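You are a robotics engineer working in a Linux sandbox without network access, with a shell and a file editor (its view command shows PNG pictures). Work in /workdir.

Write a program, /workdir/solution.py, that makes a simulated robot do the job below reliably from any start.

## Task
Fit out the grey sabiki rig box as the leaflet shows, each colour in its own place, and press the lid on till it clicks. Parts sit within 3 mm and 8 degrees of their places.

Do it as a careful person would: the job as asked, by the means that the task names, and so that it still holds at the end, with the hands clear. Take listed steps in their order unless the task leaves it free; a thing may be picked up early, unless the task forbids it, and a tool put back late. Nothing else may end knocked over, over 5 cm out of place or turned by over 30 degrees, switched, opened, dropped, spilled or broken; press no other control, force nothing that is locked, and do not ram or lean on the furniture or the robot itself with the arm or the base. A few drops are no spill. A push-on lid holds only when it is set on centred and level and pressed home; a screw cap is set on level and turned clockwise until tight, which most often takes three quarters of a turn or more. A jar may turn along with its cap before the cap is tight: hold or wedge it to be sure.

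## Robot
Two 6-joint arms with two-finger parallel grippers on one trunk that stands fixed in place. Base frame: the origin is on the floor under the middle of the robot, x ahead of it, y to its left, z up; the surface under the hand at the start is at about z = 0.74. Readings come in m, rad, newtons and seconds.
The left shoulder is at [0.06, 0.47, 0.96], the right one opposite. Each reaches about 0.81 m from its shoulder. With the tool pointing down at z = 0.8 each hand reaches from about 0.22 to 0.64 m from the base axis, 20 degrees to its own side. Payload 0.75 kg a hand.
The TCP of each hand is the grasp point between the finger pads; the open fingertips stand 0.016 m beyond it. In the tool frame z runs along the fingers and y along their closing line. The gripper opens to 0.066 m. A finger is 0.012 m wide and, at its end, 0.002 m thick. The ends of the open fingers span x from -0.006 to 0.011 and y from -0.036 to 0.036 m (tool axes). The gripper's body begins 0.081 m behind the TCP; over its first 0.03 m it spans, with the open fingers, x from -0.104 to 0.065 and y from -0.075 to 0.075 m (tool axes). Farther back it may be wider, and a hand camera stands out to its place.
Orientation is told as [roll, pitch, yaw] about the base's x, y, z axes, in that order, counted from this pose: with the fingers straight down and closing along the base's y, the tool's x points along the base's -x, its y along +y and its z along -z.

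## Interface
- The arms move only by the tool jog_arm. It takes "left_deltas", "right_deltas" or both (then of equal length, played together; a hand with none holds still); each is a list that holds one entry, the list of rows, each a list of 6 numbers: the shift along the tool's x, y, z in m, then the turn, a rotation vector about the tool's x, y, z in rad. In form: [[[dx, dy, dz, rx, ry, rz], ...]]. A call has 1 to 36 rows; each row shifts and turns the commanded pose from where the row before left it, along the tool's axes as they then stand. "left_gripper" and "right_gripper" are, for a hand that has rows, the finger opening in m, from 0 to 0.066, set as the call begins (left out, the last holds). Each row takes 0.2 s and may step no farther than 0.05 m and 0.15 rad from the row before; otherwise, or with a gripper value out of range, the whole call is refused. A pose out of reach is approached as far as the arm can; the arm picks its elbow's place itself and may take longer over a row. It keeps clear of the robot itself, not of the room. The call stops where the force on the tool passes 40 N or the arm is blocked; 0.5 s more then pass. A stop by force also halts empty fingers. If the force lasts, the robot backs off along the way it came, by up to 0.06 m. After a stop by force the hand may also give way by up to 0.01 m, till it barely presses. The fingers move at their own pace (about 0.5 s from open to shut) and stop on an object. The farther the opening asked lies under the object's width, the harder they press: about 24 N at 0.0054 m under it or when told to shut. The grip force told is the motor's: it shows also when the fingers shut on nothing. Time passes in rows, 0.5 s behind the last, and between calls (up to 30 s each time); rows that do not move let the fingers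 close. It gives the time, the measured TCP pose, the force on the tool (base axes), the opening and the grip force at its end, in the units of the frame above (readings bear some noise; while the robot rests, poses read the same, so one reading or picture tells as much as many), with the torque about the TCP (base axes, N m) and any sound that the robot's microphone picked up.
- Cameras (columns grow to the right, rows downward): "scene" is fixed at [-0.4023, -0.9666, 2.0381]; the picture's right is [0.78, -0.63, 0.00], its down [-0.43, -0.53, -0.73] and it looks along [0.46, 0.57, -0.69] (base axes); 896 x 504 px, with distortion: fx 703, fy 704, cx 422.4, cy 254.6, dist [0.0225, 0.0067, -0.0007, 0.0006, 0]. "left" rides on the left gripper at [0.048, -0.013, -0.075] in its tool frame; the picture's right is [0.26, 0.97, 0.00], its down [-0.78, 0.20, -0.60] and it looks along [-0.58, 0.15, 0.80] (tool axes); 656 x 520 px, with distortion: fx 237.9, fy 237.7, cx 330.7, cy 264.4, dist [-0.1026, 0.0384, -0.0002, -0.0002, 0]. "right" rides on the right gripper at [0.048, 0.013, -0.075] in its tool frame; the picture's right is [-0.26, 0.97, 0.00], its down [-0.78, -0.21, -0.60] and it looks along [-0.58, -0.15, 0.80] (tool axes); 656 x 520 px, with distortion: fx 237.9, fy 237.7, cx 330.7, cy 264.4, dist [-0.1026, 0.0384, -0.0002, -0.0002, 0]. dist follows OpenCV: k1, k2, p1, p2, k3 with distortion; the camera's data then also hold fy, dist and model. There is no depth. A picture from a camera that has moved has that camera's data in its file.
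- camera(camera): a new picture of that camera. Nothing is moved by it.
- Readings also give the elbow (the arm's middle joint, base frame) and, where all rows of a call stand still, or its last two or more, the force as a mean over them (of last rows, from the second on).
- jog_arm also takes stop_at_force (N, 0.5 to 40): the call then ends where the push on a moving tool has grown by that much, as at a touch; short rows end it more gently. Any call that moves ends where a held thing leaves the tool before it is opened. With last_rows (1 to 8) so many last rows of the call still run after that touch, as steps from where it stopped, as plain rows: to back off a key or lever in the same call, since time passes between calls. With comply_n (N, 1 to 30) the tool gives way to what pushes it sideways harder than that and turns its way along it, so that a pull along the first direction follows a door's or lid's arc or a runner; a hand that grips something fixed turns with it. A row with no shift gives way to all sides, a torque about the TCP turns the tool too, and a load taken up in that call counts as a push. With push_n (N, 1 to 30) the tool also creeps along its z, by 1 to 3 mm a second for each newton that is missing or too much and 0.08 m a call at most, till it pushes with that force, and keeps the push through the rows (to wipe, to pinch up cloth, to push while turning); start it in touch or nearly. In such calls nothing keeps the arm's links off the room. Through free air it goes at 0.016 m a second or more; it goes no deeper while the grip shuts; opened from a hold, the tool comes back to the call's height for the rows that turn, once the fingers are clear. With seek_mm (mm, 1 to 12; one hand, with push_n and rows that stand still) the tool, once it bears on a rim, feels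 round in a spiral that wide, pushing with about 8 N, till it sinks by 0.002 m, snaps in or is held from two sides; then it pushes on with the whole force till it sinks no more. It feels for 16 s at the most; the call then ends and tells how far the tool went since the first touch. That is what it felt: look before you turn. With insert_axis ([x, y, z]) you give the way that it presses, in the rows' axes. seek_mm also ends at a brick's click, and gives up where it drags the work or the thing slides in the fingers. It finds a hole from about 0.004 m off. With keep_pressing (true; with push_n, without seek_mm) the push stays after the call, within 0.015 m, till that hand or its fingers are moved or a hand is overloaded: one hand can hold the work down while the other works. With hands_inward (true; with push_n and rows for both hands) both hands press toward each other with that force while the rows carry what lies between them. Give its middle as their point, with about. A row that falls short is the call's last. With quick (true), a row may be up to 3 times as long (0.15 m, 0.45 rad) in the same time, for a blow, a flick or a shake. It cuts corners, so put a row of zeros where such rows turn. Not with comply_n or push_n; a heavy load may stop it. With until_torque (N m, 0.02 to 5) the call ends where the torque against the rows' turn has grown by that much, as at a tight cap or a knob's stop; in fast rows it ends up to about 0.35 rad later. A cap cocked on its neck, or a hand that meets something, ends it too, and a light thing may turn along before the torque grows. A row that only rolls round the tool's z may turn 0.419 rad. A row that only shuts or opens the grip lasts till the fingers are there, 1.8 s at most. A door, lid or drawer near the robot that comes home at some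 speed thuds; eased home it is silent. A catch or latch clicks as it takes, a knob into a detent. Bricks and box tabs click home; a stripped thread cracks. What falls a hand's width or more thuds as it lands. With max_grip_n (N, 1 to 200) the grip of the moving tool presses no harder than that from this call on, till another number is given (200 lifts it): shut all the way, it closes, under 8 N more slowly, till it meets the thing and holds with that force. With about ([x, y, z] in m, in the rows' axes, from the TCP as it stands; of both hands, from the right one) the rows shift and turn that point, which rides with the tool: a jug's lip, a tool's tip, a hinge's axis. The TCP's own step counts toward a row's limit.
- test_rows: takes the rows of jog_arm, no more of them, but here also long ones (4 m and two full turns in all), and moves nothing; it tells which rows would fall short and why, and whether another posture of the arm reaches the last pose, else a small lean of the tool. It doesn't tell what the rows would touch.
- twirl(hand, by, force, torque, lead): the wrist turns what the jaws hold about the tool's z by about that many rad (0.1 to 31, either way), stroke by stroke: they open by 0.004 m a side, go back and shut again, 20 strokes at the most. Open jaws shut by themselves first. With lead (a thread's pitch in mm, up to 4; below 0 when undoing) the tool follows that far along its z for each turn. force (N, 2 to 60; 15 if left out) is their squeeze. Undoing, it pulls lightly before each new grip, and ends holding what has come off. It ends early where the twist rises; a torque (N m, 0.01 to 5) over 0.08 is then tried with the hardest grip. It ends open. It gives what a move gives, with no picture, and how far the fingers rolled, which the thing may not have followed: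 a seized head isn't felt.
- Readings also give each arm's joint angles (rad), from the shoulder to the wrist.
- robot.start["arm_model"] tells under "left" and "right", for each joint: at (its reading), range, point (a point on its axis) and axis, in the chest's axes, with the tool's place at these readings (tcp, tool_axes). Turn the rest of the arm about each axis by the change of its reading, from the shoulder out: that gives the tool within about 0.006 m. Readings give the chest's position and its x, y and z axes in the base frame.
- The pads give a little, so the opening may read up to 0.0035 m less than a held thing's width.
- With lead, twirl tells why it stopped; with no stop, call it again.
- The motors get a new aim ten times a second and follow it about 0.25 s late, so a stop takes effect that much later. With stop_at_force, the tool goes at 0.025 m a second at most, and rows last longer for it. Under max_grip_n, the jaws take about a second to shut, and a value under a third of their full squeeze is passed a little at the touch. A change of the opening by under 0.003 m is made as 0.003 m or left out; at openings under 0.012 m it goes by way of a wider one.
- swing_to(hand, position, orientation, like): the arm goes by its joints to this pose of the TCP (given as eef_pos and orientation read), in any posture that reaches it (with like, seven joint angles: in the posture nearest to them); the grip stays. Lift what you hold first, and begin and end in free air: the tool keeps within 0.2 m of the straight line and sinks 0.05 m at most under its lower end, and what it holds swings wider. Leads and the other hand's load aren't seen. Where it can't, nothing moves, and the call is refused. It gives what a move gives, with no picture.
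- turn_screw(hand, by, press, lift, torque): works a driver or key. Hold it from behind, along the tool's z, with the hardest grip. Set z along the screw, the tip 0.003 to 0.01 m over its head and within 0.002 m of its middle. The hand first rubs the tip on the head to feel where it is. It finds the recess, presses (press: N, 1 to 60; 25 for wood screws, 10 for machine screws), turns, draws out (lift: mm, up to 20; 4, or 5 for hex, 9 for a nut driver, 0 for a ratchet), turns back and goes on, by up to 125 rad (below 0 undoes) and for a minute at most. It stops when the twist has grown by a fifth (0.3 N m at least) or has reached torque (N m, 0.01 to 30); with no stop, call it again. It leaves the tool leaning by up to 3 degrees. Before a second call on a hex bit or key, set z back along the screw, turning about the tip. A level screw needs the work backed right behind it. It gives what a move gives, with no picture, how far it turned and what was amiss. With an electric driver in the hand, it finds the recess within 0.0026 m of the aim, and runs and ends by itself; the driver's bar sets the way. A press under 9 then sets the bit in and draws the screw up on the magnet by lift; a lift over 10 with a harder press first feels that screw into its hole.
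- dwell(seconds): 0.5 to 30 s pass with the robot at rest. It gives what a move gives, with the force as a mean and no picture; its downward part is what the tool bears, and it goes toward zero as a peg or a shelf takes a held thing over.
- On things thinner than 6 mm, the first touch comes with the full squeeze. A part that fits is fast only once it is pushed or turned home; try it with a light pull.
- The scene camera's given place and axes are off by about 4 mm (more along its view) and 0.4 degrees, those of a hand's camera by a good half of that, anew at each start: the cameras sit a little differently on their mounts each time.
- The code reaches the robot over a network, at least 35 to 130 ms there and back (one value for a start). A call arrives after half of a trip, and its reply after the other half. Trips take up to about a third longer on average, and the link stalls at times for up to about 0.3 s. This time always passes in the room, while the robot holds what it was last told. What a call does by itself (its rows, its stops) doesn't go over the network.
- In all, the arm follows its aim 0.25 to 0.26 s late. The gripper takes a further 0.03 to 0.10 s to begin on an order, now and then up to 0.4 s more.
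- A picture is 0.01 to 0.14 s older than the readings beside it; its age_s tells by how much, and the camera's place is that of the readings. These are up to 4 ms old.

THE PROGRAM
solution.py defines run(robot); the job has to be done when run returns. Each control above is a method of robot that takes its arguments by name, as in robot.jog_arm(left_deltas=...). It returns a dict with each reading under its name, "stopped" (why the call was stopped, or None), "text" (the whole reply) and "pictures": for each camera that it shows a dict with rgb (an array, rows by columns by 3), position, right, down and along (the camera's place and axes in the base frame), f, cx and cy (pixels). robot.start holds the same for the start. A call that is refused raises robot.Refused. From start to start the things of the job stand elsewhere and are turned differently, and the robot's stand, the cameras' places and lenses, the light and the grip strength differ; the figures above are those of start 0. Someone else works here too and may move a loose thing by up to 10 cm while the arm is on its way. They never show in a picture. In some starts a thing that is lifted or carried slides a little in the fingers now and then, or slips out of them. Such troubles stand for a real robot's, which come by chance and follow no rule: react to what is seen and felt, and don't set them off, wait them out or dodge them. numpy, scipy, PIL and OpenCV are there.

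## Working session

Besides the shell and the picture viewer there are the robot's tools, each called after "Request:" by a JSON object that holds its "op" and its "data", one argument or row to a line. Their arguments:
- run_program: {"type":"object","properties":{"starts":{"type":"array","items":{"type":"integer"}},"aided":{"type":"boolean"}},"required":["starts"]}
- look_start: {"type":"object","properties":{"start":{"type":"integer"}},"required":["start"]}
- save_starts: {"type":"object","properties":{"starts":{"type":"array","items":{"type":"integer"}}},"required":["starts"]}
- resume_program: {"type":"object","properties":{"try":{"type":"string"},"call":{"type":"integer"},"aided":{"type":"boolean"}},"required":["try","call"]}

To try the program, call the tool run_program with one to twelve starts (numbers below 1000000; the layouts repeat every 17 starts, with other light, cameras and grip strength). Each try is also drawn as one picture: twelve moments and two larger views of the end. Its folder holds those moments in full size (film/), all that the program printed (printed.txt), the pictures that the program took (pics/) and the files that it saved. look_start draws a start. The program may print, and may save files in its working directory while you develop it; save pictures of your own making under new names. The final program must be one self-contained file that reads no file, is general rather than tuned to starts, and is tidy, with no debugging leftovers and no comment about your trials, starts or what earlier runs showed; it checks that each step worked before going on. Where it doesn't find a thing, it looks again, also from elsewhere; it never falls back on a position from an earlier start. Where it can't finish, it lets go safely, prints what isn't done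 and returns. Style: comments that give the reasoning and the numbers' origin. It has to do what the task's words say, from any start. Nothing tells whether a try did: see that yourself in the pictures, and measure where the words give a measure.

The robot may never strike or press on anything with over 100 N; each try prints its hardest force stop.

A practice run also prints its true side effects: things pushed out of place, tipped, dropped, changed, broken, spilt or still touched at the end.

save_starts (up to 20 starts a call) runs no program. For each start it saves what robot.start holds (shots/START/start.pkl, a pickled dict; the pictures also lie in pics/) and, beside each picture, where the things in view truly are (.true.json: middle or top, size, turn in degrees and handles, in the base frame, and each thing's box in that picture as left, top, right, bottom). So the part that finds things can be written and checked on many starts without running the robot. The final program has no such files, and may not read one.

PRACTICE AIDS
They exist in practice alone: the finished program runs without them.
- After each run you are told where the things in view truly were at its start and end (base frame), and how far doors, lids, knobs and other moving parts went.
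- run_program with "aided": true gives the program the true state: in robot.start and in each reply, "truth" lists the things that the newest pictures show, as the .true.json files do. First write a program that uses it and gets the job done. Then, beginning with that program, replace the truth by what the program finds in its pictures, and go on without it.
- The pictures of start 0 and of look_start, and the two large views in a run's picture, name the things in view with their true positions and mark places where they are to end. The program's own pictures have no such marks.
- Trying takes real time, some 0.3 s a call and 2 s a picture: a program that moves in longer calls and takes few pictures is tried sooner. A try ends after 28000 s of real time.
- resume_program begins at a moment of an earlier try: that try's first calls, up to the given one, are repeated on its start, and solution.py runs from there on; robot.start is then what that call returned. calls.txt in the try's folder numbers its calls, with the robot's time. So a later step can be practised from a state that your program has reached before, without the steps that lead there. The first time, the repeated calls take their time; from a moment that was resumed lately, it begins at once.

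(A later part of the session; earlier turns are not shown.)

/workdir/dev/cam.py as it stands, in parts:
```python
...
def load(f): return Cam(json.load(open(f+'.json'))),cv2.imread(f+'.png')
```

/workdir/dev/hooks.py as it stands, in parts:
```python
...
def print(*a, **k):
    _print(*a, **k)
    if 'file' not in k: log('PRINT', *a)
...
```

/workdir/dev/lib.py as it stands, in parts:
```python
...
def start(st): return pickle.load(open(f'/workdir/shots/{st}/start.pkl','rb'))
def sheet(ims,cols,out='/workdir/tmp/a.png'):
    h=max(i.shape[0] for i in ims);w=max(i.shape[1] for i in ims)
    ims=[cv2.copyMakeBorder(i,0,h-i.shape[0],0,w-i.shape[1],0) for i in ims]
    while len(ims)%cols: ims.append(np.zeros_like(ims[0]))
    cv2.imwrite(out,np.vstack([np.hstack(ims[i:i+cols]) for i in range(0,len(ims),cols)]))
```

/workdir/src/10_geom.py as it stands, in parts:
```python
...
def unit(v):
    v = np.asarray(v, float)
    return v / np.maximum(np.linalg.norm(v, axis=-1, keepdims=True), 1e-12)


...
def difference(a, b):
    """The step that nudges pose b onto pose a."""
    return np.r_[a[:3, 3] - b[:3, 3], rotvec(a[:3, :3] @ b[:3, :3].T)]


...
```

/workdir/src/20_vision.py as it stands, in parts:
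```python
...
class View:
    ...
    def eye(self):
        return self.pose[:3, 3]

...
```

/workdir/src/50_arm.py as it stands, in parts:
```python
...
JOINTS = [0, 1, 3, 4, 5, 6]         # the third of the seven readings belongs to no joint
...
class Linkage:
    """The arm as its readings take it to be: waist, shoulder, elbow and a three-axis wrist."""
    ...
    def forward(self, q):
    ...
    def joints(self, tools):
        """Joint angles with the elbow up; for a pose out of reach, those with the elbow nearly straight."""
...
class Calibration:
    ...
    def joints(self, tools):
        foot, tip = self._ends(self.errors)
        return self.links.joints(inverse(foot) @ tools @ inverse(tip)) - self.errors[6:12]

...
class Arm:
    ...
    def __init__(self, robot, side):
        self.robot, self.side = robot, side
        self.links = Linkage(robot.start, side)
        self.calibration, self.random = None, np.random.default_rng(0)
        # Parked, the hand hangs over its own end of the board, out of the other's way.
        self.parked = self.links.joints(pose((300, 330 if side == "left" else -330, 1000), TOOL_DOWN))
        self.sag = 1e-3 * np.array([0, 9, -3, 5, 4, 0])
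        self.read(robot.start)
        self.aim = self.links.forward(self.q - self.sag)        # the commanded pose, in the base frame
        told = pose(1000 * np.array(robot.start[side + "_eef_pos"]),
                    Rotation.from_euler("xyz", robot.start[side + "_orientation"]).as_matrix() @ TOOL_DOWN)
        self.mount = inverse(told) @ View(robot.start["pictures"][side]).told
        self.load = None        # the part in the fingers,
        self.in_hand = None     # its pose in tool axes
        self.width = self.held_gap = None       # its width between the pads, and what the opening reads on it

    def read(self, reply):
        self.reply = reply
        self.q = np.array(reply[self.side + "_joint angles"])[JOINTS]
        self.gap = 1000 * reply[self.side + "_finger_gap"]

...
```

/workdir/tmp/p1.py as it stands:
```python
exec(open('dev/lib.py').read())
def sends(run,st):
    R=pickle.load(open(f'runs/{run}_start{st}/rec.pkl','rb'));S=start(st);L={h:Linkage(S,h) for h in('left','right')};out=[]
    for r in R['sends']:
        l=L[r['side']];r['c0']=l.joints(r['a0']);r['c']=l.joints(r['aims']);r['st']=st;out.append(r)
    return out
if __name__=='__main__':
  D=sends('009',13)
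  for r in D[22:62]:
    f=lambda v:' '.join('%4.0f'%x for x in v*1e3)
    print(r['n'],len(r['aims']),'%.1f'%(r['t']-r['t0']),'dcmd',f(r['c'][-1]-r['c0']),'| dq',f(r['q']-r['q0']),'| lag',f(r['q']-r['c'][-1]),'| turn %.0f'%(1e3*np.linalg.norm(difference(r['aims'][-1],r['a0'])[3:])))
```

```bash
cd /workdir; cat > tmp/p2.py <<'E'
exec(open('tmp/p1.py').read().split('if __name__')[0])
def jac(l,q):
    T=l.forward(q);return np.array([difference(l.forward(q+1e-6*e),T) for e in np.eye(6)]).T/1e-6*np.array([1e-3]*3+[1]*3)[:,None]
def prep(run,st):
    S=start(st);L={h:Linkage(S,h) for h in('left','right')};D=sends(run,st)
    for r in D:
        h=r['side'];J=jac(L[h],r['q']);r['J']=J;r['qr']=np.array(r['reply'][h+'_joint angles'])[JOINTS]
        r['tau']=J.T@np.r_[r['reply'][h+'_force'],r['reply'][h+'_moment']];r['lag']=(r['qr']-r['c'][-1])*1e3
        r['turn']=1e3*np.linalg.norm(difference(r['aims'][-1],r['a0'])[3:])
    return D
if __name__=='__main__':
  for st,h in((13,'left'),(2,'right'),(6,'left'),(14,'left'),(15,'right')):
    D=[r for r in prep('009',st) if r['side']==h and r['q'][2]<1.2 and r['q'][2]>0.5]
    if len(D)<10: continue
    lag=np.array([r['lag'] for r in D]);tau=np.array([r['tau'] for r in D]);res=[]
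    print(st,h,len(D))
    for j in range(6):
        A=np.c_[tau[:,j],np.ones(len(D))];k=np.linalg.lstsq(A,lag[:,j],rcond=None)[0];res.append(lag[:,j]-A@k)
        print('  j',j,'mrad/Nm %.1f sag %.1f'%tuple(k),'res sd %.1f'%res[-1].std(),'lag sd %.1f'%lag[:,j].std(),'tau 5,95%%',np.percentile(tau[:,j],[5,95]))
    res=np.array(res);print(np.corrcoef(res[[1,2,4]])[[0,0,1],[1,2,2]],'null',np.linalg.solve(D[5]['J'],np.r_[0,0,0,np.cross(Z,D[5]['J'][:3,0]*0+unit(np.cross(D[5]['J'][:3,0],Z)))]))
    if st==13:
        for r,e in list(zip(D,res.T))[:34]: print(r['n'],'turn %3.0f'%r['turn'],'dq',((r['q']-r['q0'])*1e3).round().astype(int),'tau',r['tau'],'res',e.round().astype(int))
E
python3 tmp/p2.py
```

```text
13 left 78
  j 0 mrad/Nm 1.2 sag -1.2 res sd 2.6 lag sd 2.6 tau 5,95%% [-0.45  0.52]
  j 1 mrad/Nm 3.8 sag 22.9 res sd 13.3 lag sd 13.7 tau 5,95%% [-0.91  1.33]
  j 2 mrad/Nm 6.1 sag 7.8 res sd 4.6 lag sd 8.1 tau 5,95%% [-1.48  1.63]
  j 3 mrad/Nm 4.4 sag -0.8 res sd 2.8 lag sd 2.8 tau 5,95%% [-0.13  0.19]
  j 4 mrad/Nm -1.6 sag 0.8 res sd 4.0 lag sd 4.2 tau 5,95%% [-1.33  1.09]
  j 5 mrad/Nm 36.9 sag -1.7 res sd 4.6 lag sd 4.7 tau 5,95%% [-0.03  0.05]
[ 0.07  0.03 -0.59] null [ 0.01 -0.97  1.88 -0.06 -1.91  0.17]
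40 turn  58 dq [-136  271 -584  -33  308 -122] tau [ 0.13 -0.81 -0.78  0.05 -0.33  0.  ] res [  2 -11  -2   0   5  -4]
42 turn   0 dq [  6  21  12   0 -34  11] tau [-0.13 -0.6  -0.48 -0.03 -0.14 -0.01] res [ -2 -12  -3   1   3  -4]
43 turn  47 dq [ -5 -12  19   3 -21  -6] tau [-0.19  0.58 -0.92 -0.13 -1.18 -0.  ] res [ 2 18  3  1 -2  1]
44 turn   0 dq [  0   0 -12   0   9   0] tau [-0.3   0.87  0.47 -0.07 -0.01  0.02] res [-5  7  4  1 -3 -6]
45 turn   0 dq [ 2 -2  4  0 -4  0] tau [-0.09  0.04 -1.34 -0.1  -1.3  -0.04] res [-4 18 -4  1  3 -6]
46 turn  36 dq [ 0  0 12  0 -5  2] tau [-0.33  0.17  0.45 -0.07  0.34 -0.01] res [ -4 -17  -5   4   1  -6]
48 turn   0 dq [ -5  14 -41   0  33  -7] tau [ 0.1   1.31  1.8   0.08  1.1  -0.03] res [ -1 -21  -3   3   0   1]
49 turn  39 dq [  9 -14  42   0 -38   9] tau [ 0.13 -0.1  -1.57  0.03 -1.44 -0.05] res [-2 18  9  6 -2  0]
50 turn   0 dq [-11  -1  -9   0   5  -7] tau [-0.28  0.87  0.63 -0.02  0.14  0.02] res [ 0  4 11  6 -8  4]
51 turn  42 dq [13  0 10 -9 -2  5] tau [-0.3  -0.22  0.2  -0.13  0.27  0.02] res [  1 -16   5   1 -10   1]
52 turn  23 dq [-13   5 -21   6   9 -11] tau [-0.34  0.83  1.49 -0.07  1.09  0.02] res [  0 -16   1   1  -2  -2]
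54 turn   0 dq [11 -1  3  0  0  8] tau [-0.58  0.05 -0.88 -0.26 -0.95 -0.03] res [ 0  7  1  2 -7 -2]
55 turn   0 dq [-7  0  2  0  0 -2] tau [ 0.52  0.32 -0.66  0.15 -0.87  0.01] res [ 2  6  1  0 -5  5]
56 turn   0 dq [5 0 0 0 2 0] tau [-0.53  0.86  0.5  -0.2  -0.   -0.01] res [ 0  0 -2  1 -3 -3]
57 turn   0 dq [-5  0 -5  0  1 -1] tau [-0.22  0.78  1.39 -0.05  0.93 -0.  ] res [  4 -11   2   0  -3   5]
58 turn   0 dq [5 0 0 0 0 1] tau [ 0.23  0.22 -0.69  0.12 -0.82  0.  ] res [ 0  7 -4  0 -3 -3]
60 turn   0 dq [-7 -2  4  1 -1 -2] tau [ 0.17 -0.33 -1.1   0.1  -0.95  0.03] res [ 2  8  0  0 -3  4]
61 turn   0 dq [ 5  0  2  0 -7  3] tau [ 0.05 -0.09 -0.64  0.03 -0.56 -0.01] res [-3  0 -7  1  3 -3]
62 turn   0 dq [ 0  0  2  0 -1  0] tau [-0.33  0.24 -0.38 -0.12 -0.48  0.02] res [ -1   1 -10   1   4  -3]
63 turn   0 dq [-1  0  7 -2  0 -2] tau [ 0.1   0.43 -0.58  0.07 -0.77  0.01] res [ 3  5 -2 -2  0  2]
64 turn   0 dq [  1   0 -11   0   3   0] tau [ 0.04  0.43  1.06  0.05  0.81 -0.03] res [ -3 -11  -1  -2  -2  -3]
66 turn   0 dq [-1 -1  3 -1  1 -1] tau [ 0.26 -0.1  -1.28  0.07 -1.26 -0.  ] res [ 4 12 -4 -2 -4  3]
67 turn   0 dq [0 0 2 0 0 0] tau [-0.01  0.17 -0.73  0.02 -0.85  0.01] res [ 5 12 -6 -2 -4  3]
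68 turn   0 dq [-1 -2  3  0 -4  0] tau [ 0.76  0.67  0.15  0.25 -0.15 -0.02] res [ -1  -2 -11  -3   5  -1]
69 turn   0 dq [1 2 0 0 0 0] tau [-0.43  1.26  1.13 -0.09  0.45 -0.01] res [-2 -5 -6 -1 -2 -3]
70 turn   0 dq [ 0  0 -7  0  2  0] tau [-0.38  1.21  1.83 -0.07  1.14 -0.02] res [ -1 -12  -8  -1   0  -2]
72 turn   0 dq [  0  -2  33   0 -34   0] tau [ 0.21 -0.39 -0.8   0.08 -0.56  0.03] res [ 0 -3 -3 -1  2 -5]
73 turn   0 dq [4 0 8 0 2 6] tau [-0.03 -0.12 -1.57 -0.05 -1.5  -0.02] res [-3 14 -1 -1 -5 -5]
74 turn  17 dq [ -2   7  12   7 -26  -4] tau [ 0.69 -1.15 -1.    0.19 -0.35 -0.01] res [ 3 -7 -7 -2  3  4]
75 turn   0 dq [ -2  19 -24   0  14  -2] tau [-0.39  0.5   1.38 -0.11  1.06 -0.  ] res [  5 -17  -3  -1  -1   6]
76 turn   0 dq [-3  0 -2  0  3 -1] tau [-0.37  0.02  1.07 -0.07  0.98  0.04] res [  2 -15  -3  -2   2   4]
77 turn  32 dq [  0 -29 -17   0  45  -4] tau [-0.2   0.31 -0.28 -0.01 -0.49  0.03] res [ 2 17  7 -2 -5  0]
87 turn  54 dq [  218   728 -1372   -17   679   222] tau [ 0.52 -0.4  -0.45  0.2  -0.22  0.06] res [ -3 -18   7   1  -4  -4]
89 turn  76 dq [  -4  -29   96    0 -112    1] tau [ 0.3  -0.28 -1.77  0.04 -1.47  0.  ] res [ 4 20  2 -5  1  9]
2 right 128
  j 0 mrad/Nm 2.1 sag -2.4 res sd 3.4 lag sd 3.5 tau 5,95%% [-0.6   0.37]
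  j 1 mrad/Nm 2.3 sag 19.7 res sd 13.7 lag sd 14.2 tau 5,95%% [-2.27  1.1 ]
  j 2 mrad/Nm 5.3 sag 6.4 res sd 7.3 lag sd 10.0 tau 5,95%% [-2.25  1.66]
  j 3 mrad/Nm 0.1 sag 0.5 res sd 1.5 lag sd 1.5 tau 5,95%% [-0.22  0.15]
  j 4 mrad/Nm -0.6 sag 1.1 res sd 6.4 lag sd 6.4 tau 5,95%% [-1.4   1.41]
  j 5 mrad/Nm 21.7 sag -3.4 res sd 4.0 lag sd 4.0 tau 5,95%% [-0.04  0.04]
[-0.27  0.27 -0.7 ] null [-0.    1.11 -2.13  0.01  2.03 -0.05]
6 left 86
  j 0 mrad/Nm 1.7 sag -1.5 res sd 2.9 lag sd 3.0 tau 5,95%% [-0.56  0.54]
  j 1 mrad/Nm 1.8 sag 20.9 res sd 13.3 lag sd 13.5 tau 5,95%% [-1.82  1.1 ]
  j 2 mrad/Nm 6.7 sag 6.7 res sd 6.4 lag sd 10.1 tau 5,95%% [-1.6  1.7]
  j 3 mrad/Nm -0.3 sag 1.5 res sd 3.3 lag sd 3.3 tau 5,95%% [-0.16  0.17]
  j 4 mrad/Nm -2.3 sag 0.1 res sd 5.4 lag sd 5.8 tau 5,95%% [-1.41  1.39]
  j 5 mrad/Nm -3.4 sag -2.3 res sd 4.0 lag sd 4.0 tau 5,95%% [-0.04  0.03]
[-0.13  0.16 -0.68] null [ 0.02 -1.36  2.8  -0.22 -2.39  0.53]
14 left 47
  j 0 mrad/Nm 0.5 sag -0.7 res sd 3.1 lag sd 3.1 tau 5,95%% [-0.62  0.82]
  j 1 mrad/Nm 1.3 sag 14.8 res sd 11.4 lag sd 11.5 tau 5,95%% [-2.23  1.23]
  j 2 mrad/Nm 5.9 sag 16.8 res sd 8.7 lag sd 11.6 tau 5,95%% [-1.78  1.85]
  j 3 mrad/Nm 6.5 sag 2.9 res sd 2.8 lag sd 2.9 tau 5,95%% [-0.18  0.14]
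  j 4 mrad/Nm -2.0 sag -3.9 res sd 5.4 lag sd 5.7 tau 5,95%% [-1.3   1.44]
  j 5 mrad/Nm 6.3 sag -0.9 res sd 3.8 lag sd 3.8 tau 5,95%% [-0.03  0.04]
[ 0.02  0.08 -0.68] null [ 0.03 -1.14  2.4  -0.34 -2.14  0.74]
15 right 68
  j 0 mrad/Nm 1.6 sag 0.2 res sd 3.2 lag sd 3.3 tau 5,95%% [-0.74  0.7 ]
  j 1 mrad/Nm 5.0 sag 21.0 res sd 12.7 lag sd 14.2 tau 5,95%% [-3.01  1.05]
  j 2 mrad/Nm 6.8 sag 9.7 res sd 6.4 lag sd 9.2 tau 5,95%% [-1.57  1.33]
  j 3 mrad/Nm -8.8 sag -4.2 res sd 3.9 lag sd 4.1 tau 5,95%% [-0.21  0.29]
  j 4 mrad/Nm -1.9 sag 0.1 res sd 5.2 lag sd 5.4 tau 5,95%% [-1.22  1.07]
  j 5 mrad/Nm -24.4 sag -0.6 res sd 5.0 lag sd 5.0 tau 5,95%% [-0.05  0.03]
[ 0.04  0.03 -0.75] null [ 0.06  0.6  -1.38 -0.7   1.29  1.31]
```

```bash
cd /workdir; cat > tmp/p3.py <<'E'
exec(open('tmp/p2.py').read().split('if __name__')[0])
for st,h in((13,'left'),(2,'right'),(6,'left')):
    D=[r for r in prep('009',st) if r['side']==h and r['q'][2]<1.2 and r['q'][2]>0.5 and r['reply'][h+'_eef_pos'][2]>0.81]
    lag=np.array([r['lag'] for r in D]);W=[]
    for r in D:
        t=unit(r['J'][:3,0]);R=np.array([np.cross(t,Z)*np.sign(np.cross(t,Z)[0]),t,Z]);W.append(np.r_[R@r['reply'][h+'_force'],R@r['reply'][h+'_moment']*10])
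    W=np.array(W);A=np.c_[lag,np.ones(len(D))];print(st,h,len(D),'q',np.median([r['q'] for r in D],0))
    for i,nm in enumerate('Fr Ft Fz Mr Mt Mz'.split()):
        k=np.linalg.lstsq(A,W[:,i],rcond=None)[0];print('  ',nm,k*10,'res %.2f of %.2f'%((W[:,i]-A@k).std(),W[:,i].std()))
    for j in (1,2,4):
        B=np.c_[W,np.ones(len(D))];k=np.linalg.lstsq(B,lag[:,j],rcond=None)[0];print('   lag',j,k,'res %.1f'%(lag[:,j]-B@k).std())
# scatter: dq against command minus start
ims=[]
for j in range(6):
    im=np.full((420,420,3),255,np.uint8);cv2.line(im,(0,210),(420,210),(200,200,200));cv2.line(im,(210,0),(210,420),(200,200,200))
    for g in range(-200,201,40): cv2.line(im,(0,210+g),(420,210+g),(235,235,235));cv2.line(im,(210+g,0),(210+g,420),(235,235,235))
    for st in (13,2,6,14,15,0):
        for r in prep('009',st):
            if not .5<r['q'][2]<1.2 or r['reply'][r['side']+'_eef_pos'][2]<0.815: continue
            x=np.clip((r['q']-r['q0'])[j]*1e3,-50,50);y=r['lag'][j]
            cv2.circle(im,(int(210+x*4),int(210-y*4)),2,(0,0,255) if r['turn']>1 else (255,0,0),-1)
    cv2.putText(im,'j%d x=dq y=lag, grid 10 mrad'%j,(5,15),0,.5,(0,0,0));ims.append(im)
sheet(ims,3)
E
python3 tmp/p3.py
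```

```text
Traceback (most recent call last):
  File "/workdir/tmp/p3.py", line 1, in <module>
    exec(open('tmp/p2.py').read().split('if __name__')[0])
    ~~~~^^^^^^^^^^^^^^^^^^^^^^^^^^^^^^^^^^^^^^^^^^^^^^^^^^
  File "<string>", line 1
    exec(open('tmp/p1.py').read().split('
                                        ^
SyntaxError: unterminated string literal (detected at line 1)
```

View /workdir/tmp/a.png

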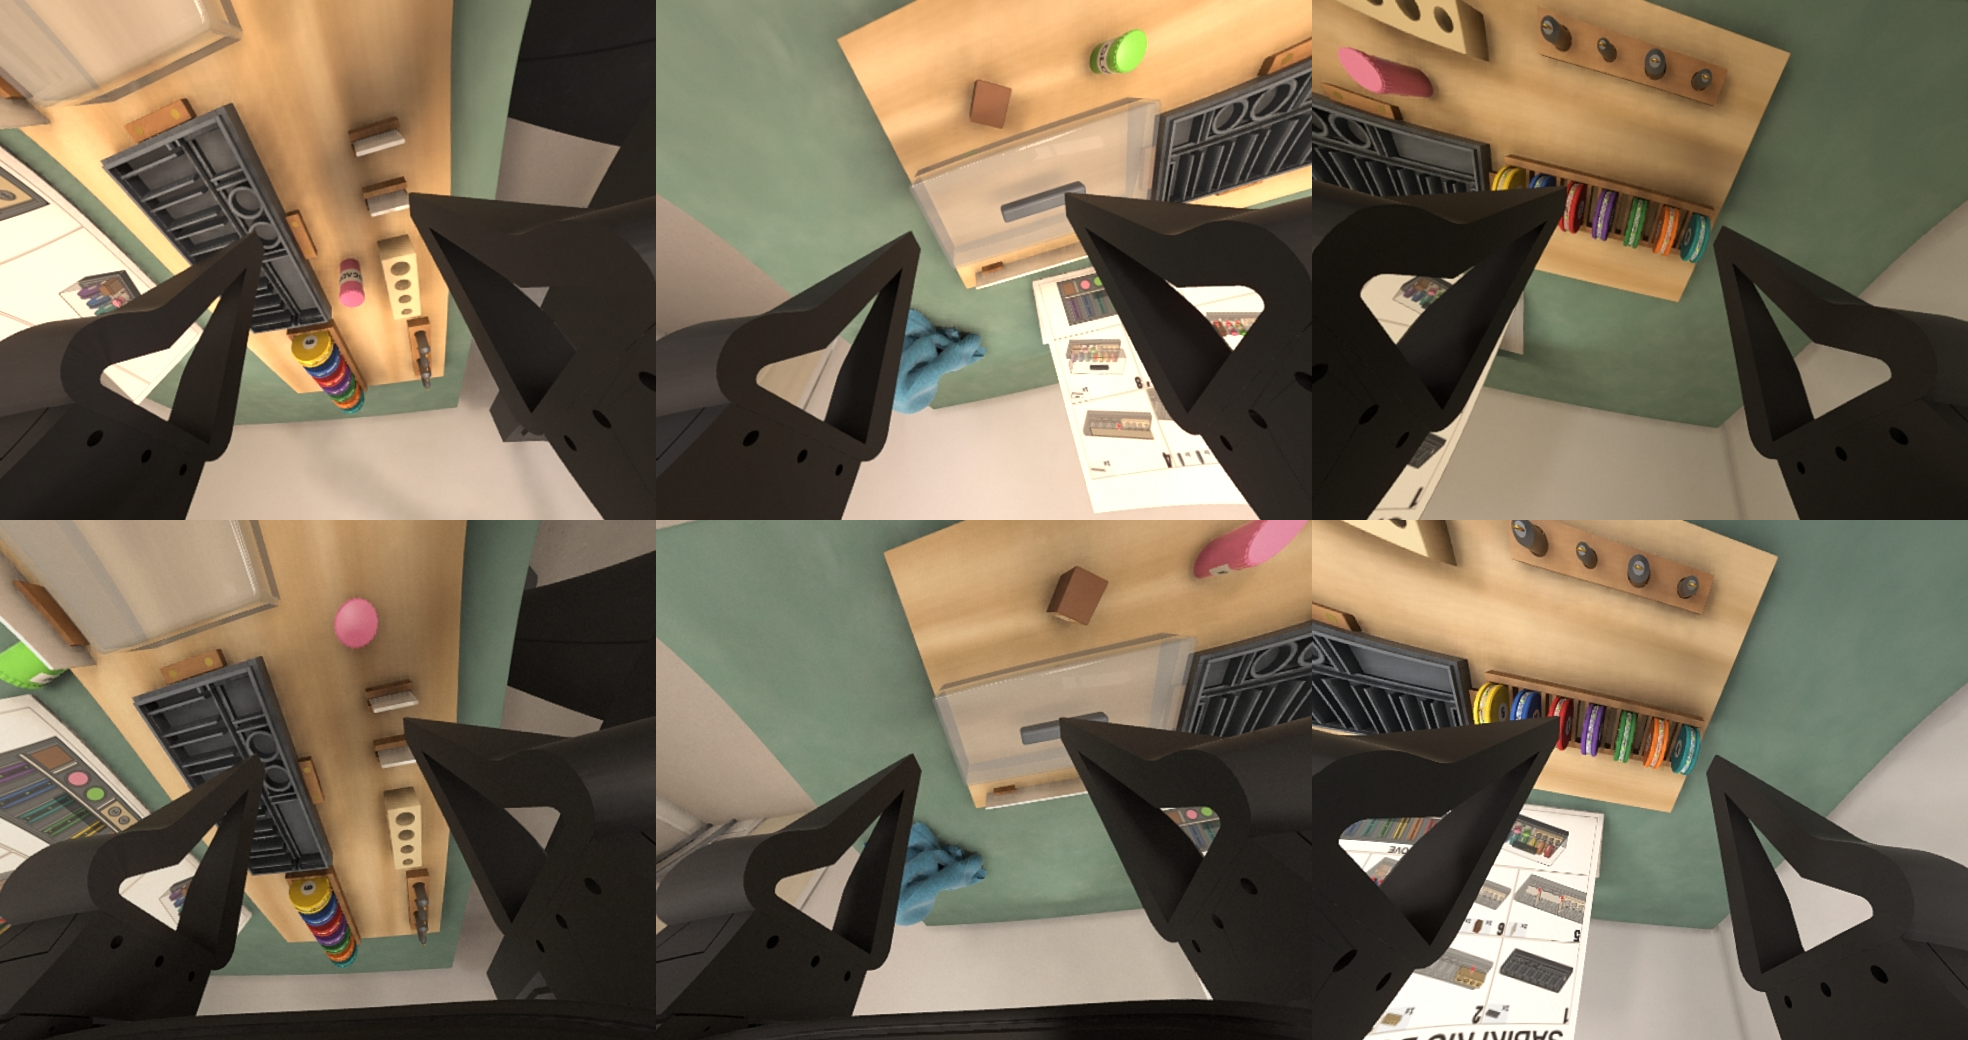

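```bash
cd /workdir; cat > dev/armdata.py <<'E'
exec(open('dev/lib.py').read())
def jac(l,q):
    T=l.forward(q);return np.array([difference(l.forward(q+1e-6*e),T) for e in np.eye(6)]).T/1e-6*np.array([1e-3]*3+[1]*3)[:,None]
@functools.cache
def prep(run,st):
    R=pickle.load(open(f'runs/{run}_start{st}/rec.pkl','rb'));S=start(st%17);L={h:Linkage(S,h) for h in('left','right')};D=R['sends']
    for r in D:
        h=r['side'];l=r['l']=L[h];r['c0']=l.joints(r['a0']);r['c']=l.joints(r['aims']);r['st']=st
        r['J']=jac(l,r['q']);r['qr']=np.array(r['reply'][h+'_joint angles'])[JOINTS]
        r['lag']=(r['qr']-r['c'][-1])*1e3;r['turn']=1e3*np.linalg.norm(difference(r['aims'][-1],r['a0'])[3:])
    return D
E
sed -i "1s/.*/exec(open('dev\/armdata.py').read())/" tmp/p3.py; python3 tmp/p3.py && cp tmp/a.png tmp/b.png
```

```text
13 left 75 q [ 0.86  0.87  0.96 -0.07  1.17  0.1 ]
   Fr [-0.66  1.56 -3.57  1.24 -1.54  1.04  2.28] res 1.58 of 4.23
   Ft [-0.3  -0.08 -0.21  0.03  0.08  0.47  4.02] res 0.49 of 0.54
   Fz [-0.66 -0.89 -0.7   0.33 -0.12  0.45 19.56] res 0.80 of 1.35
   Mr [ 0.01  0.02  0.05 -0.46 -0.02 -0.01 -1.94] res 0.25 of 0.28
   Mt [-0.01  0.16  0.13 -0.14 -1.25 -0.08 -3.79] res 0.51 of 0.76
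   Mz [-0.06 -0.04  0.01 -0.01  0.06  0.17  1.28] res 0.21 of 0.22
   lag 1 [ 2.09 -1.71 -5.01  2.34  2.26  2.8  18.69] res 5.1
   lag 2 [-1.57 -0.08 -1.22  2.76  1.64  4.42  8.44] res 4.3
   lag 4 [ 0.12  0.1  -0.5  -0.41 -3.9  -1.    0.59] res 2.9
2 right 104 q [ 0.82  0.91  0.9  -0.04  1.32  0.83]
   Fr [ -2.09   1.78  -3.05   0.1   -3.42   0.1  -20.63] res 2.61 of 4.52
   Ft [ 0.2   0.07 -0.1   0.06 -0.24 -0.01 -1.46] res 0.48 of 0.49
   Fz [ 0.48 -0.78 -0.76  0.27 -0.1  -0.49 19.58] res 0.66 of 1.11
   Mr [ 0.14 -0.05  0.05 -0.02  0.12 -0.18  0.68] res 0.26 of 0.27
   Mt [-0.26 -0.05 -0.14  0.73  0.55  0.1   1.95] res 0.77 of 0.88
   Mz [-0.06  0.01 -0.02  0.31 -0.12  0.02 -0.62] res 0.20 of 0.22
   lag 1 [ 2.4  -0.36 -4.61  1.26 -3.43 -4.99 19.97] res 7.1
   lag 2 [-1.83  1.58 -3.16 -0.54  2.66  6.11  6.49] res 7.5
   lag 4 [ 0.36 -1.2   0.4   1.21  1.41 -5.02 -0.45] res 5.2
6 left 83 q [ 0.72  0.89  0.92 -0.07  1.25  0.78]
   Fr [  0.96   1.76  -3.76  -0.92  -3.62  -0.29 -12.77] res 2.00 of 4.63
   Ft [ 0.57  0.15 -0.25 -0.   -0.45 -0.38 -1.09] res 0.50 of 0.58
   Fz [ 0.06 -1.35 -0.64 -0.66  1.27 -0.45 36.02] res 1.71 of 2.36
   Mr [-0.22 -0.02 -0.11 -0.49 -0.26  0.18  2.47] res 0.33 of 0.38
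   Mt [-0.34  0.27  0.37  0.31 -0.61  0.14 -9.43] res 0.58 of 0.83
   Mz [ 0.08 -0.07 -0.06  0.02  0.07  0.02  1.75] res 0.23 of 0.25
   lag 1 [ 2.26  1.15 -0.95 -1.5   2.43 -7.45 21.78] res 7.3
   lag 2 [-1.55 -0.03 -1.08 -1.66  2.21  1.58  7.14] res 6.1
   lag 4 [ 0.25 -0.31 -0.27 -0.32 -4.09 -0.49 -0.36] res 4.3
```

View /workdir/tmp/b.png

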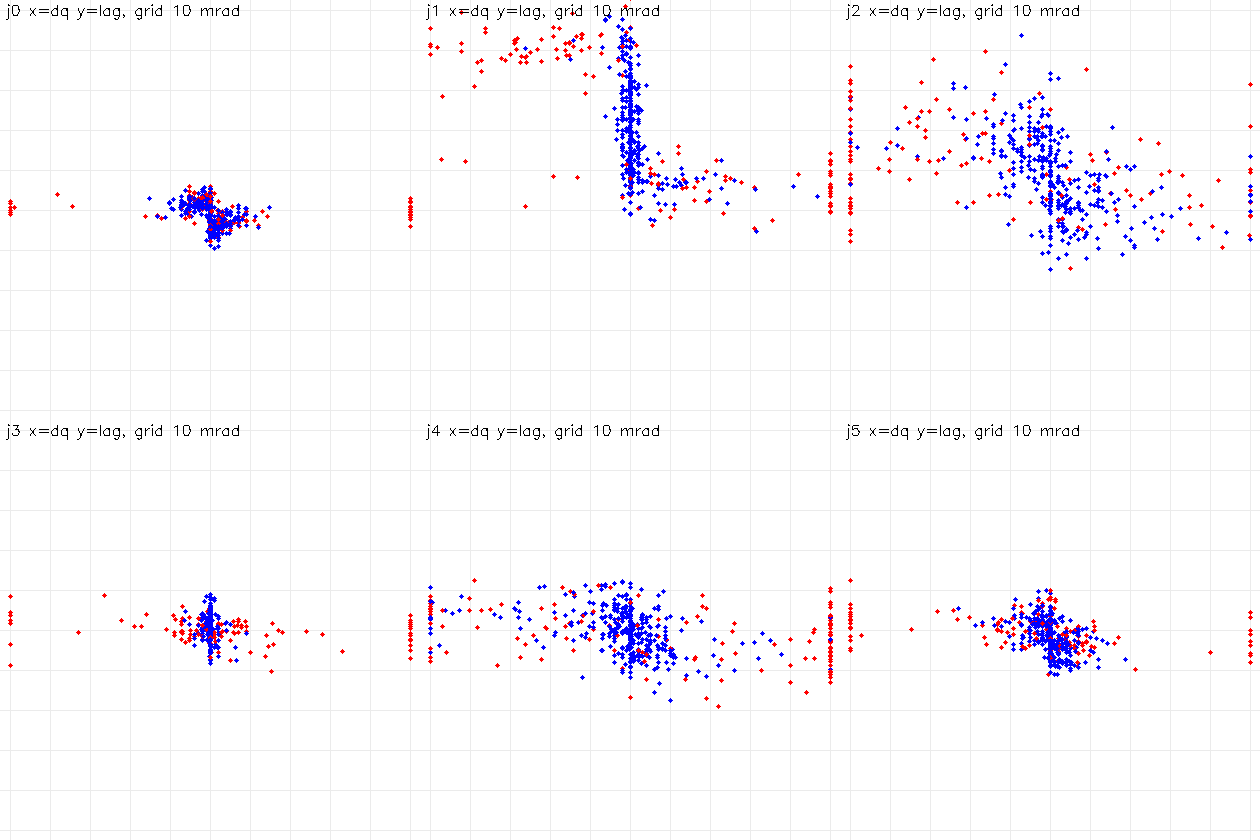

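```bash
cd /workdir; cat > tmp/p4.py <<'E'
exec(open('dev/armdata.py').read())
for st,h,rng in((13,'left',(42,72)),(2,'right',(45,110))):
    D=[r for r in prep('009',st) if r['side']==h and rng[0]<=r['n']<=rng[1]]
    lag=np.array([r['lag'] for r in D]);W=[]
    for r in D:
        t=unit(r['J'][:3,0]);R=np.array([np.cross(t,Z)*np.sign(np.cross(t,Z)[0]),t,Z]);W.append(np.r_[R@r['reply'][h+'_force'],R@r['reply'][h+'_moment']*10])
    W=np.array(W)
    for r,w,l in list(zip(D,W,lag))[:40]:
        print(r['n'],'turn %3.0f'%r['turn'],'dc',((r['c'][-1]-r['c0'])*1e3).round().astype(int)[[1,2,4]],'dq',((r['qr']-r['q0'])*1e3).round().astype(int)[[1,2,4]],'lag',l.round().astype(int)[[1,2,4]],'Fr %.1f Fz %.1f Mt %.1f'%tuple(w[[0,2,4]]),'res %.1f'%(w[0]-(.2*l[1]-.36*l[2])),'q2 %.2f'%r['q'][2])
E
python3 tmp/p4.py; sed -n '/^def run/,$p' runs/007_start13/solution.py
```

```text
42 turn   0 dc [ 22   9 -30] dq [ 21  12 -34] lag [9 2 4] Fr 1.1 Fz 0.9 Mt -0.6 res -0.0 q2 0.88
43 turn  47 dc [-46  16 -18] dq [-12  19 -21] lag [43  5  1] Fr 6.1 Fz -2.5 Mt -0.4 res -0.7 q2 0.90
44 turn   0 dc [ 10 -22  12] dq [  0 -12   9] lag [33 15 -3] Fr -0.2 Fz -1.6 Mt 0.6 res -1.5 q2 0.89
45 turn   0 dc [-11  23 -13] dq [-2  4 -4] lag [41 -5  6] Fr 7.0 Fz -1.6 Mt -1.0 res -3.0 q2 0.89
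46 turn  36 dc [35  2  0] dq [ 0 12 -5] lag [7 6 1] Fr -1.9 Fz 0.1 Mt 0.5 res -1.3 q2 0.91
48 turn   0 dc [ 14 -50  35] dq [ 14 -41  33] lag [ 7 15 -1] Fr -5.9 Fz -1.0 Mt 0.8 res -1.8 q2 0.87
49 turn  39 dc [-48  50 -40] dq [-14  42 -38] lag [41  7  1] Fr 7.7 Fz -1.6 Mt -1.0 res 2.2 q2 0.91
50 turn   0 dc [ 10 -24  13] dq [-1 -9  5] lag [30 22 -7] Fr -1.1 Fz -1.4 Mt 0.7 res 1.0 q2 0.90
51 turn  42 dc [24 18  1] dq [ 0 10 -2] lag [  6  14 -10] Fr -1.7 Fz 0.7 Mt 0.8 res 2.1 q2 0.91
52 turn  23 dc [  1 -25   2] dq [  5 -21   9] lag [10 18 -2] Fr -5.2 Fz -0.1 Mt -0.5 res -0.9 q2 0.89
54 turn   0 dc [-20  17   4] dq [-1  3  0] lag [30  3 -4] Fr 4.4 Fz -1.3 Mt 0.8 res -0.5 q2 0.89
55 turn   0 dc [ 0  1 -1] dq [0 2 0] lag [30  4 -3] Fr 3.8 Fz -1.7 Mt 1.0 res -0.7 q2 0.89
56 turn   0 dc [ 4 -4  1] dq [0 0 2] lag [26  9 -2] Fr -0.6 Fz -1.6 Mt 1.3 res -2.7 q2 0.89
57 turn   0 dc [ 11 -14   3] dq [ 0 -5  1] lag [15 18 -3] Fr -5.2 Fz -0.3 Mt 1.1 res -1.7 q2 0.89
58 turn   0 dc [-16  19  -2] dq [0 0 0] lag [31 -1 -1] Fr 3.9 Fz -1.4 Mt 0.3 res -2.5 q2 0.89
60 turn   0 dc [-1  1 -1] dq [-2  4 -1] lag [30  1  0] Fr 4.5 Fz -0.6 Mt 0.4 res -1.2 q2 0.89
61 turn   0 dc [  7   6 -12] dq [ 0  2 -7] lag [23 -3  5] Fr 3.1 Fz -0.5 Mt -0.6 res -2.5 q2 0.89
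62 turn   0 dc [-2  3 -1] dq [ 0  2 -1] lag [25 -4  5] Fr 2.6 Fz -1.0 Mt -0.4 res -3.8 q2 0.89
63 turn   0 dc [-5  1  3] dq [0 7 0] lag [29  2  2] Fr 4.1 Fz -1.7 Mt -0.6 res -1.1 q2 0.90
64 turn   0 dc [ 16 -23   8] dq [  0 -11   3] lag [14 13 -2] Fr -4.3 Fz 0.2 Mt 0.5 res -2.2 q2 0.89
66 turn   0 dc [-21  20   1] dq [-1  3  1] lag [35 -4 -1] Fr 6.0 Fz -1.4 Mt 0.6 res -2.5 q2 0.89
67 turn   0 dc [-1  0  0] dq [0 2 0] lag [35 -2 -2] Fr 3.9 Fz -1.4 Mt 0.7 res -4.0 q2 0.89
68 turn   0 dc [  9   3 -12] dq [-2  3 -4] lag [24 -2  7] Fr 1.2 Fz -1.3 Mt -1.1 res -4.3 q2 0.90
69 turn   0 dc [  3 -11   8] dq [2 0 0] lag [23  8 -1] Fr -2.6 Fz -1.7 Mt 0.6 res -4.1 q2 0.90
70 turn   0 dc [ 7 -9  2] dq [ 0 -7  2] lag [16 11 -1] Fr -6.2 Fz -0.8 Mt 1.1 res -5.5 q2 0.89
72 turn   0 dc [ -5  43 -38] dq [ -2  33 -34] lag [18  0  3] Fr 3.1 Fz 0.0 Mt -0.6 res -0.5 q2 0.92
def run(robot):
    R=Arm(robot,'right')
    R.at((.45,-.12,.87),0,0.2,pic=False,hold=2)
    def st(row,tag,n=1,**k):
        row=np.array(row,float)
        r=robot.jog_arm(right_deltas=[[list(row)]*n],**k)
        for _ in range(n):
            R.p=R.p+R.R@row[:3];R.R=R.R@rot(row[3:])
        r['cmd']=('right',R.p,R.R);r['tag']=tag;LOG.append(r)
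    for i in range(10): st([1e-5*(-1)**i,0,0,0,0,0],'tiny shift')
    for i in range(10): st([0,0,0,0,0,1e-5*(-1)**i],'tiny roll')
    for i in range(30): st([0,0,0,0,0,.0015],'roll')
    for i in range(30): st([0,0,0,0,.0015,0],'pitch')
    for i in range(25): st([0,.0004,0,0,0,0],'y')
    for i in range(10): st([0,0,0,0,0,.0005],'roll x8',8)
    pickle.dump(LOG,open('log.pkl','wb'))
```

```bash
cd /workdir; ls; wc -l src/*.py dev/*.py; cat src/10_geom.py
```

```text
dev
pics
runs
shots
solution.py
src
start0
tmp
   191 src/10_geom.py
   258 src/20_vision.py
    61 src/30_kit.py
   202 src/40_parts.py
   288 src/50_arm.py
   214 src/60_plan.py
    64 src/70_find.py
   195 src/80_bench.py
   199 src/85_work.py
    11 dev/armdata.py
     7 dev/build.py
    25 dev/cam.py
     7 dev/e1.py
    12 dev/e2.py
    62 dev/fake.py
    52 dev/fitD.py
    53 dev/fitF.py
   104 dev/hooks.py
    32 dev/kin.py
    23 dev/lib.py
    74 dev/model0.py
    18 dev/ortho.py
    11 dev/ov.py
    19 dev/reg.py
    17 dev/util.py
  2199 total
import copy
import functools
import itertools

import cv2
import numpy as np
from scipy.optimize import linear_sum_assignment
from scipy.spatial.transform import Rotation

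# ------------------------------------------------------------------ poses
# Lengths are millimetres and poses are 4 x 4 matrices throughout.

X, Y, Z = np.eye(3)
DEG = np.pi / 180


def unit(v):
    v = np.asarray(v, float)
    return v / np.maximum(np.linalg.norm(v, axis=-1, keepdims=True), 1e-12)


def rotation(vector):
    angle = np.linalg.norm(vector)
    if angle < 1e-12:
        return np.eye(3)
    x, y, z = np.asarray(vector) / angle
    k = np.array([[0, -z, y], [z, 0, -x], [-y, x, 0]])
    return np.eye(3) + np.sin(angle) * k + (1 - np.cos(angle)) * k @ k


def rotvec(matrix):
    return Rotation.from_matrix(matrix[:3, :3]).as_rotvec()


def pose(position=(0, 0, 0), axes=np.eye(3)):
    result = np.eye(4)
    result[:3, :3], result[:3, 3] = axes, position
    return result


def turn(vector):
    return pose(axes=rotation(vector))


def inverse(t):
    return pose(-t[:3, :3].T @ t[:3, 3], t[:3, :3].T)


def carry(t, points):
    return np.asarray(points, float) @ t[:3, :3].T + t[:3, 3]


def squared_up(axes):
    u, _, vt = np.linalg.svd(axes)
    return u @ vt


def nudged(t, step):
    """The pose shifted by step[:3] and turned about its own origin by step[3:], both in outer axes."""
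    return pose(t[:3, 3] + step[:3], rotation(step[3:]) @ t[:3, :3])


def difference(a, b):
    """The step that nudges pose b onto pose a."""
    return np.r_[a[:3, 3] - b[:3, 3], rotvec(a[:3, :3] @ b[:3, :3].T)]


def raised(t, height):
    return pose(t[:3, 3] + height * Z, t[:3, :3])


def spread(shift, angle, axes=np.eye(3), lever=np.zeros(3)):
    """Covariance of a step from standard deviations (mm, degrees) along the given axes.

    The lever leads from the point that the turns are about to the origin of what is stepped.
    """
    root = np.kron(np.eye(2), axes[:3, :3])
    root[:3, 3:] = np.cross(axes[:3, :3].T, lever).T
    root = root * np.r_[np.broadcast_to(shift, 3), np.broadcast_to(angle, 3) * DEG]
    return root @ root.T


# ------------------------------------------------------------------ shapes

class Solid:
    """A convex solid lofted through rings of corners, with points strewn along its edges."""

    SPACING = 1.5

    def __init__(self, rings, colour, smooth=False, drawn=True):
        v = np.array(rings, float)
        k, n = v.shape[:2]
        w = np.roll(v, -1, 1)
        sides = np.cross(w[1:] - v[:-1], v[1:] - w[:-1]).reshape(-1, 3)
        caps = np.cross(v[[0, -1]], w[[0, -1]]).sum(1)
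        normals = unit(np.vstack([sides, caps]))
        on_face = np.vstack([((v[1:] + w[1:] + v[:-1] + w[:-1]) / 4).reshape(-1, 3), v[[0, -1]].mean(1)])
        self.corners = v.reshape(-1, 3)
        self.centre = self.corners.mean(0)
        self.radius = np.linalg.norm(self.corners - self.centre, axis=1).max()
        self.normals = normals * np.sign(((on_face - self.centre) * normals).sum(1))[:, None]
        self.offsets = (self.normals * on_face).sum(1)
        self.colour, self.drawn = np.array(colour, float), drawn

        side = np.arange((k - 1) * n).reshape(k - 1, n)
        layers = np.vstack([np.full(n, side.size), side, np.full(n, side.size + 1)])
        start = np.vstack([v.reshape(-1, 3), v[:-1].reshape(-1, 3)])
        run = np.vstack([w.reshape(-1, 3), v[1:].reshape(-1, 3)]) - start
        faces = np.array([np.r_[layers[:-1].ravel(), side.ravel()],
                          np.r_[layers[1:].ravel(), np.roll(side, 1, 1).ravel()]])
        # The facets of a round solid meet in edges that show only as its outline.
        sharp = np.r_[np.ones(k * n, bool), np.full(side.size, not smooth)]
        length = np.linalg.norm(run, axis=1)
        count = np.where(length < 0.3, 0, np.ceil(length / self.SPACING)).astype(int)
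        edge = np.repeat(np.arange(len(run)), count)
        share = (np.arange(len(edge)) - np.repeat(np.cumsum(count) - count, count) + 0.5) / count[edge]
        self.edge_points = start[edge] + share[:, None] * run[edge]
        self.edge_runs = run[edge] / count[edge, None]
        self.edge_normals = self.normals[faces[:, edge]]
        self.edge_sharp = sharp[edge]


def block(xs, ys, zs, colour, **options):
    ring = [(xs[0], ys[0]), (xs[1], ys[0]), (xs[1], ys[1]), (xs[0], ys[1])]
    return Solid([[(x, y, z) for x, y in ring] for z in zs], colour, **options)


def lathe(profile, colour, at=(0, 0), facets=32):
    """A solid of revolution about z; the profile is a list of (radius, z)."""
    angles = np.arange(facets) * 2 * np.pi / facets
    grow = 2 / (1 + np.cos(np.pi / facets))      # the facets straddle the true circle
    return Solid([np.c_[at[0] + r * grow * np.cos(angles), at[1] + r * grow * np.sin(angles), np.full(facets, z)]
                  for r, z in profile], colour, smooth=True)


def spot(radius, at, z, colour):
    """A round mark on a level face: a screw head, or the mouth of a hole."""
    return lathe([(radius, z - 1), (radius, z + 0.05)], colour, at, facets=24)


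class Shape:
    """A rigid group of solids."""

    def __init__(self, solids):
        self.solids = solids
        drawn = [s for s in solids if s.drawn]
        self.points = np.vstack([s.edge_points for s in drawn])
        self.runs = np.vstack([s.edge_runs for s in drawn])
        self.normals = np.concatenate([s.edge_normals for s in drawn], 1)
        self.sharp = np.concatenate([s.edge_sharp for s in drawn])
        self.lots = np.arange(len(self.points)) * 0.618034 % 1     # evenly spread, for thinning out
        self.centres = np.array([s.centre for s in solids])
        self.radii = np.array([s.radius for s in solids])
        self.corners = np.vstack([s.corners for s in solids])
        self.radius = np.linalg.norm(self.corners, axis=1).max()


class Body:
    """A shape at a pose."""

    def __init__(self, shape, where=np.eye(4)):
        self.shape, self.pose = shape, where


def cast(bodies, eye, rays):
    """Distance, shaded colour and body index of what each unit ray from the eye meets first."""
    depth = np.full(len(rays), np.inf)
    colour = np.tile(np.array(BACKGROUND, float), (len(rays), 1))
    owner = np.full(len(rays), -1)
    for index, body in enumerate(bodies):
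        shape, origin, local = body.shape, carry(inverse(body.pose), eye), rays @ body.pose[:3, :3]
        toward = shape.centres - origin
        ahead = toward @ local.T
        near = (ahead ** 2 >= ((toward ** 2).sum(1) - shape.radii ** 2)[:, None]) & (ahead > -shape.radii[:, None])
        for solid, candidates in zip(shape.solids, near):
            rows = np.flatnonzero(candidates)
            if not len(rows):
                continue
            slope = solid.normals @ local[rows].T
            reach = (solid.offsets - solid.normals @ origin)[:, None] / np.where(slope == 0, 1e-12, slope)
            entries = np.where(slope < 0, reach, -np.inf)
            entry = entries.max(0)
            hit = (entry > 0) & (entry < np.where(slope < 0, np.inf, reach).min(0)) & (entry < depth[rows])
            rows = rows[hit]
            up = solid.normals[entries[:, hit].argmax(0)] @ body.pose[2, :3]
            depth[rows], owner[rows] = entry[hit], index
            # The light comes from above: upright faces show about 0.65 of a level face's brightness.
            colour[rows] = solid.colour * (0.65 + 0.35 * up.clip(-0.4, 1))[:, None]
    return depth, colour, owner
```

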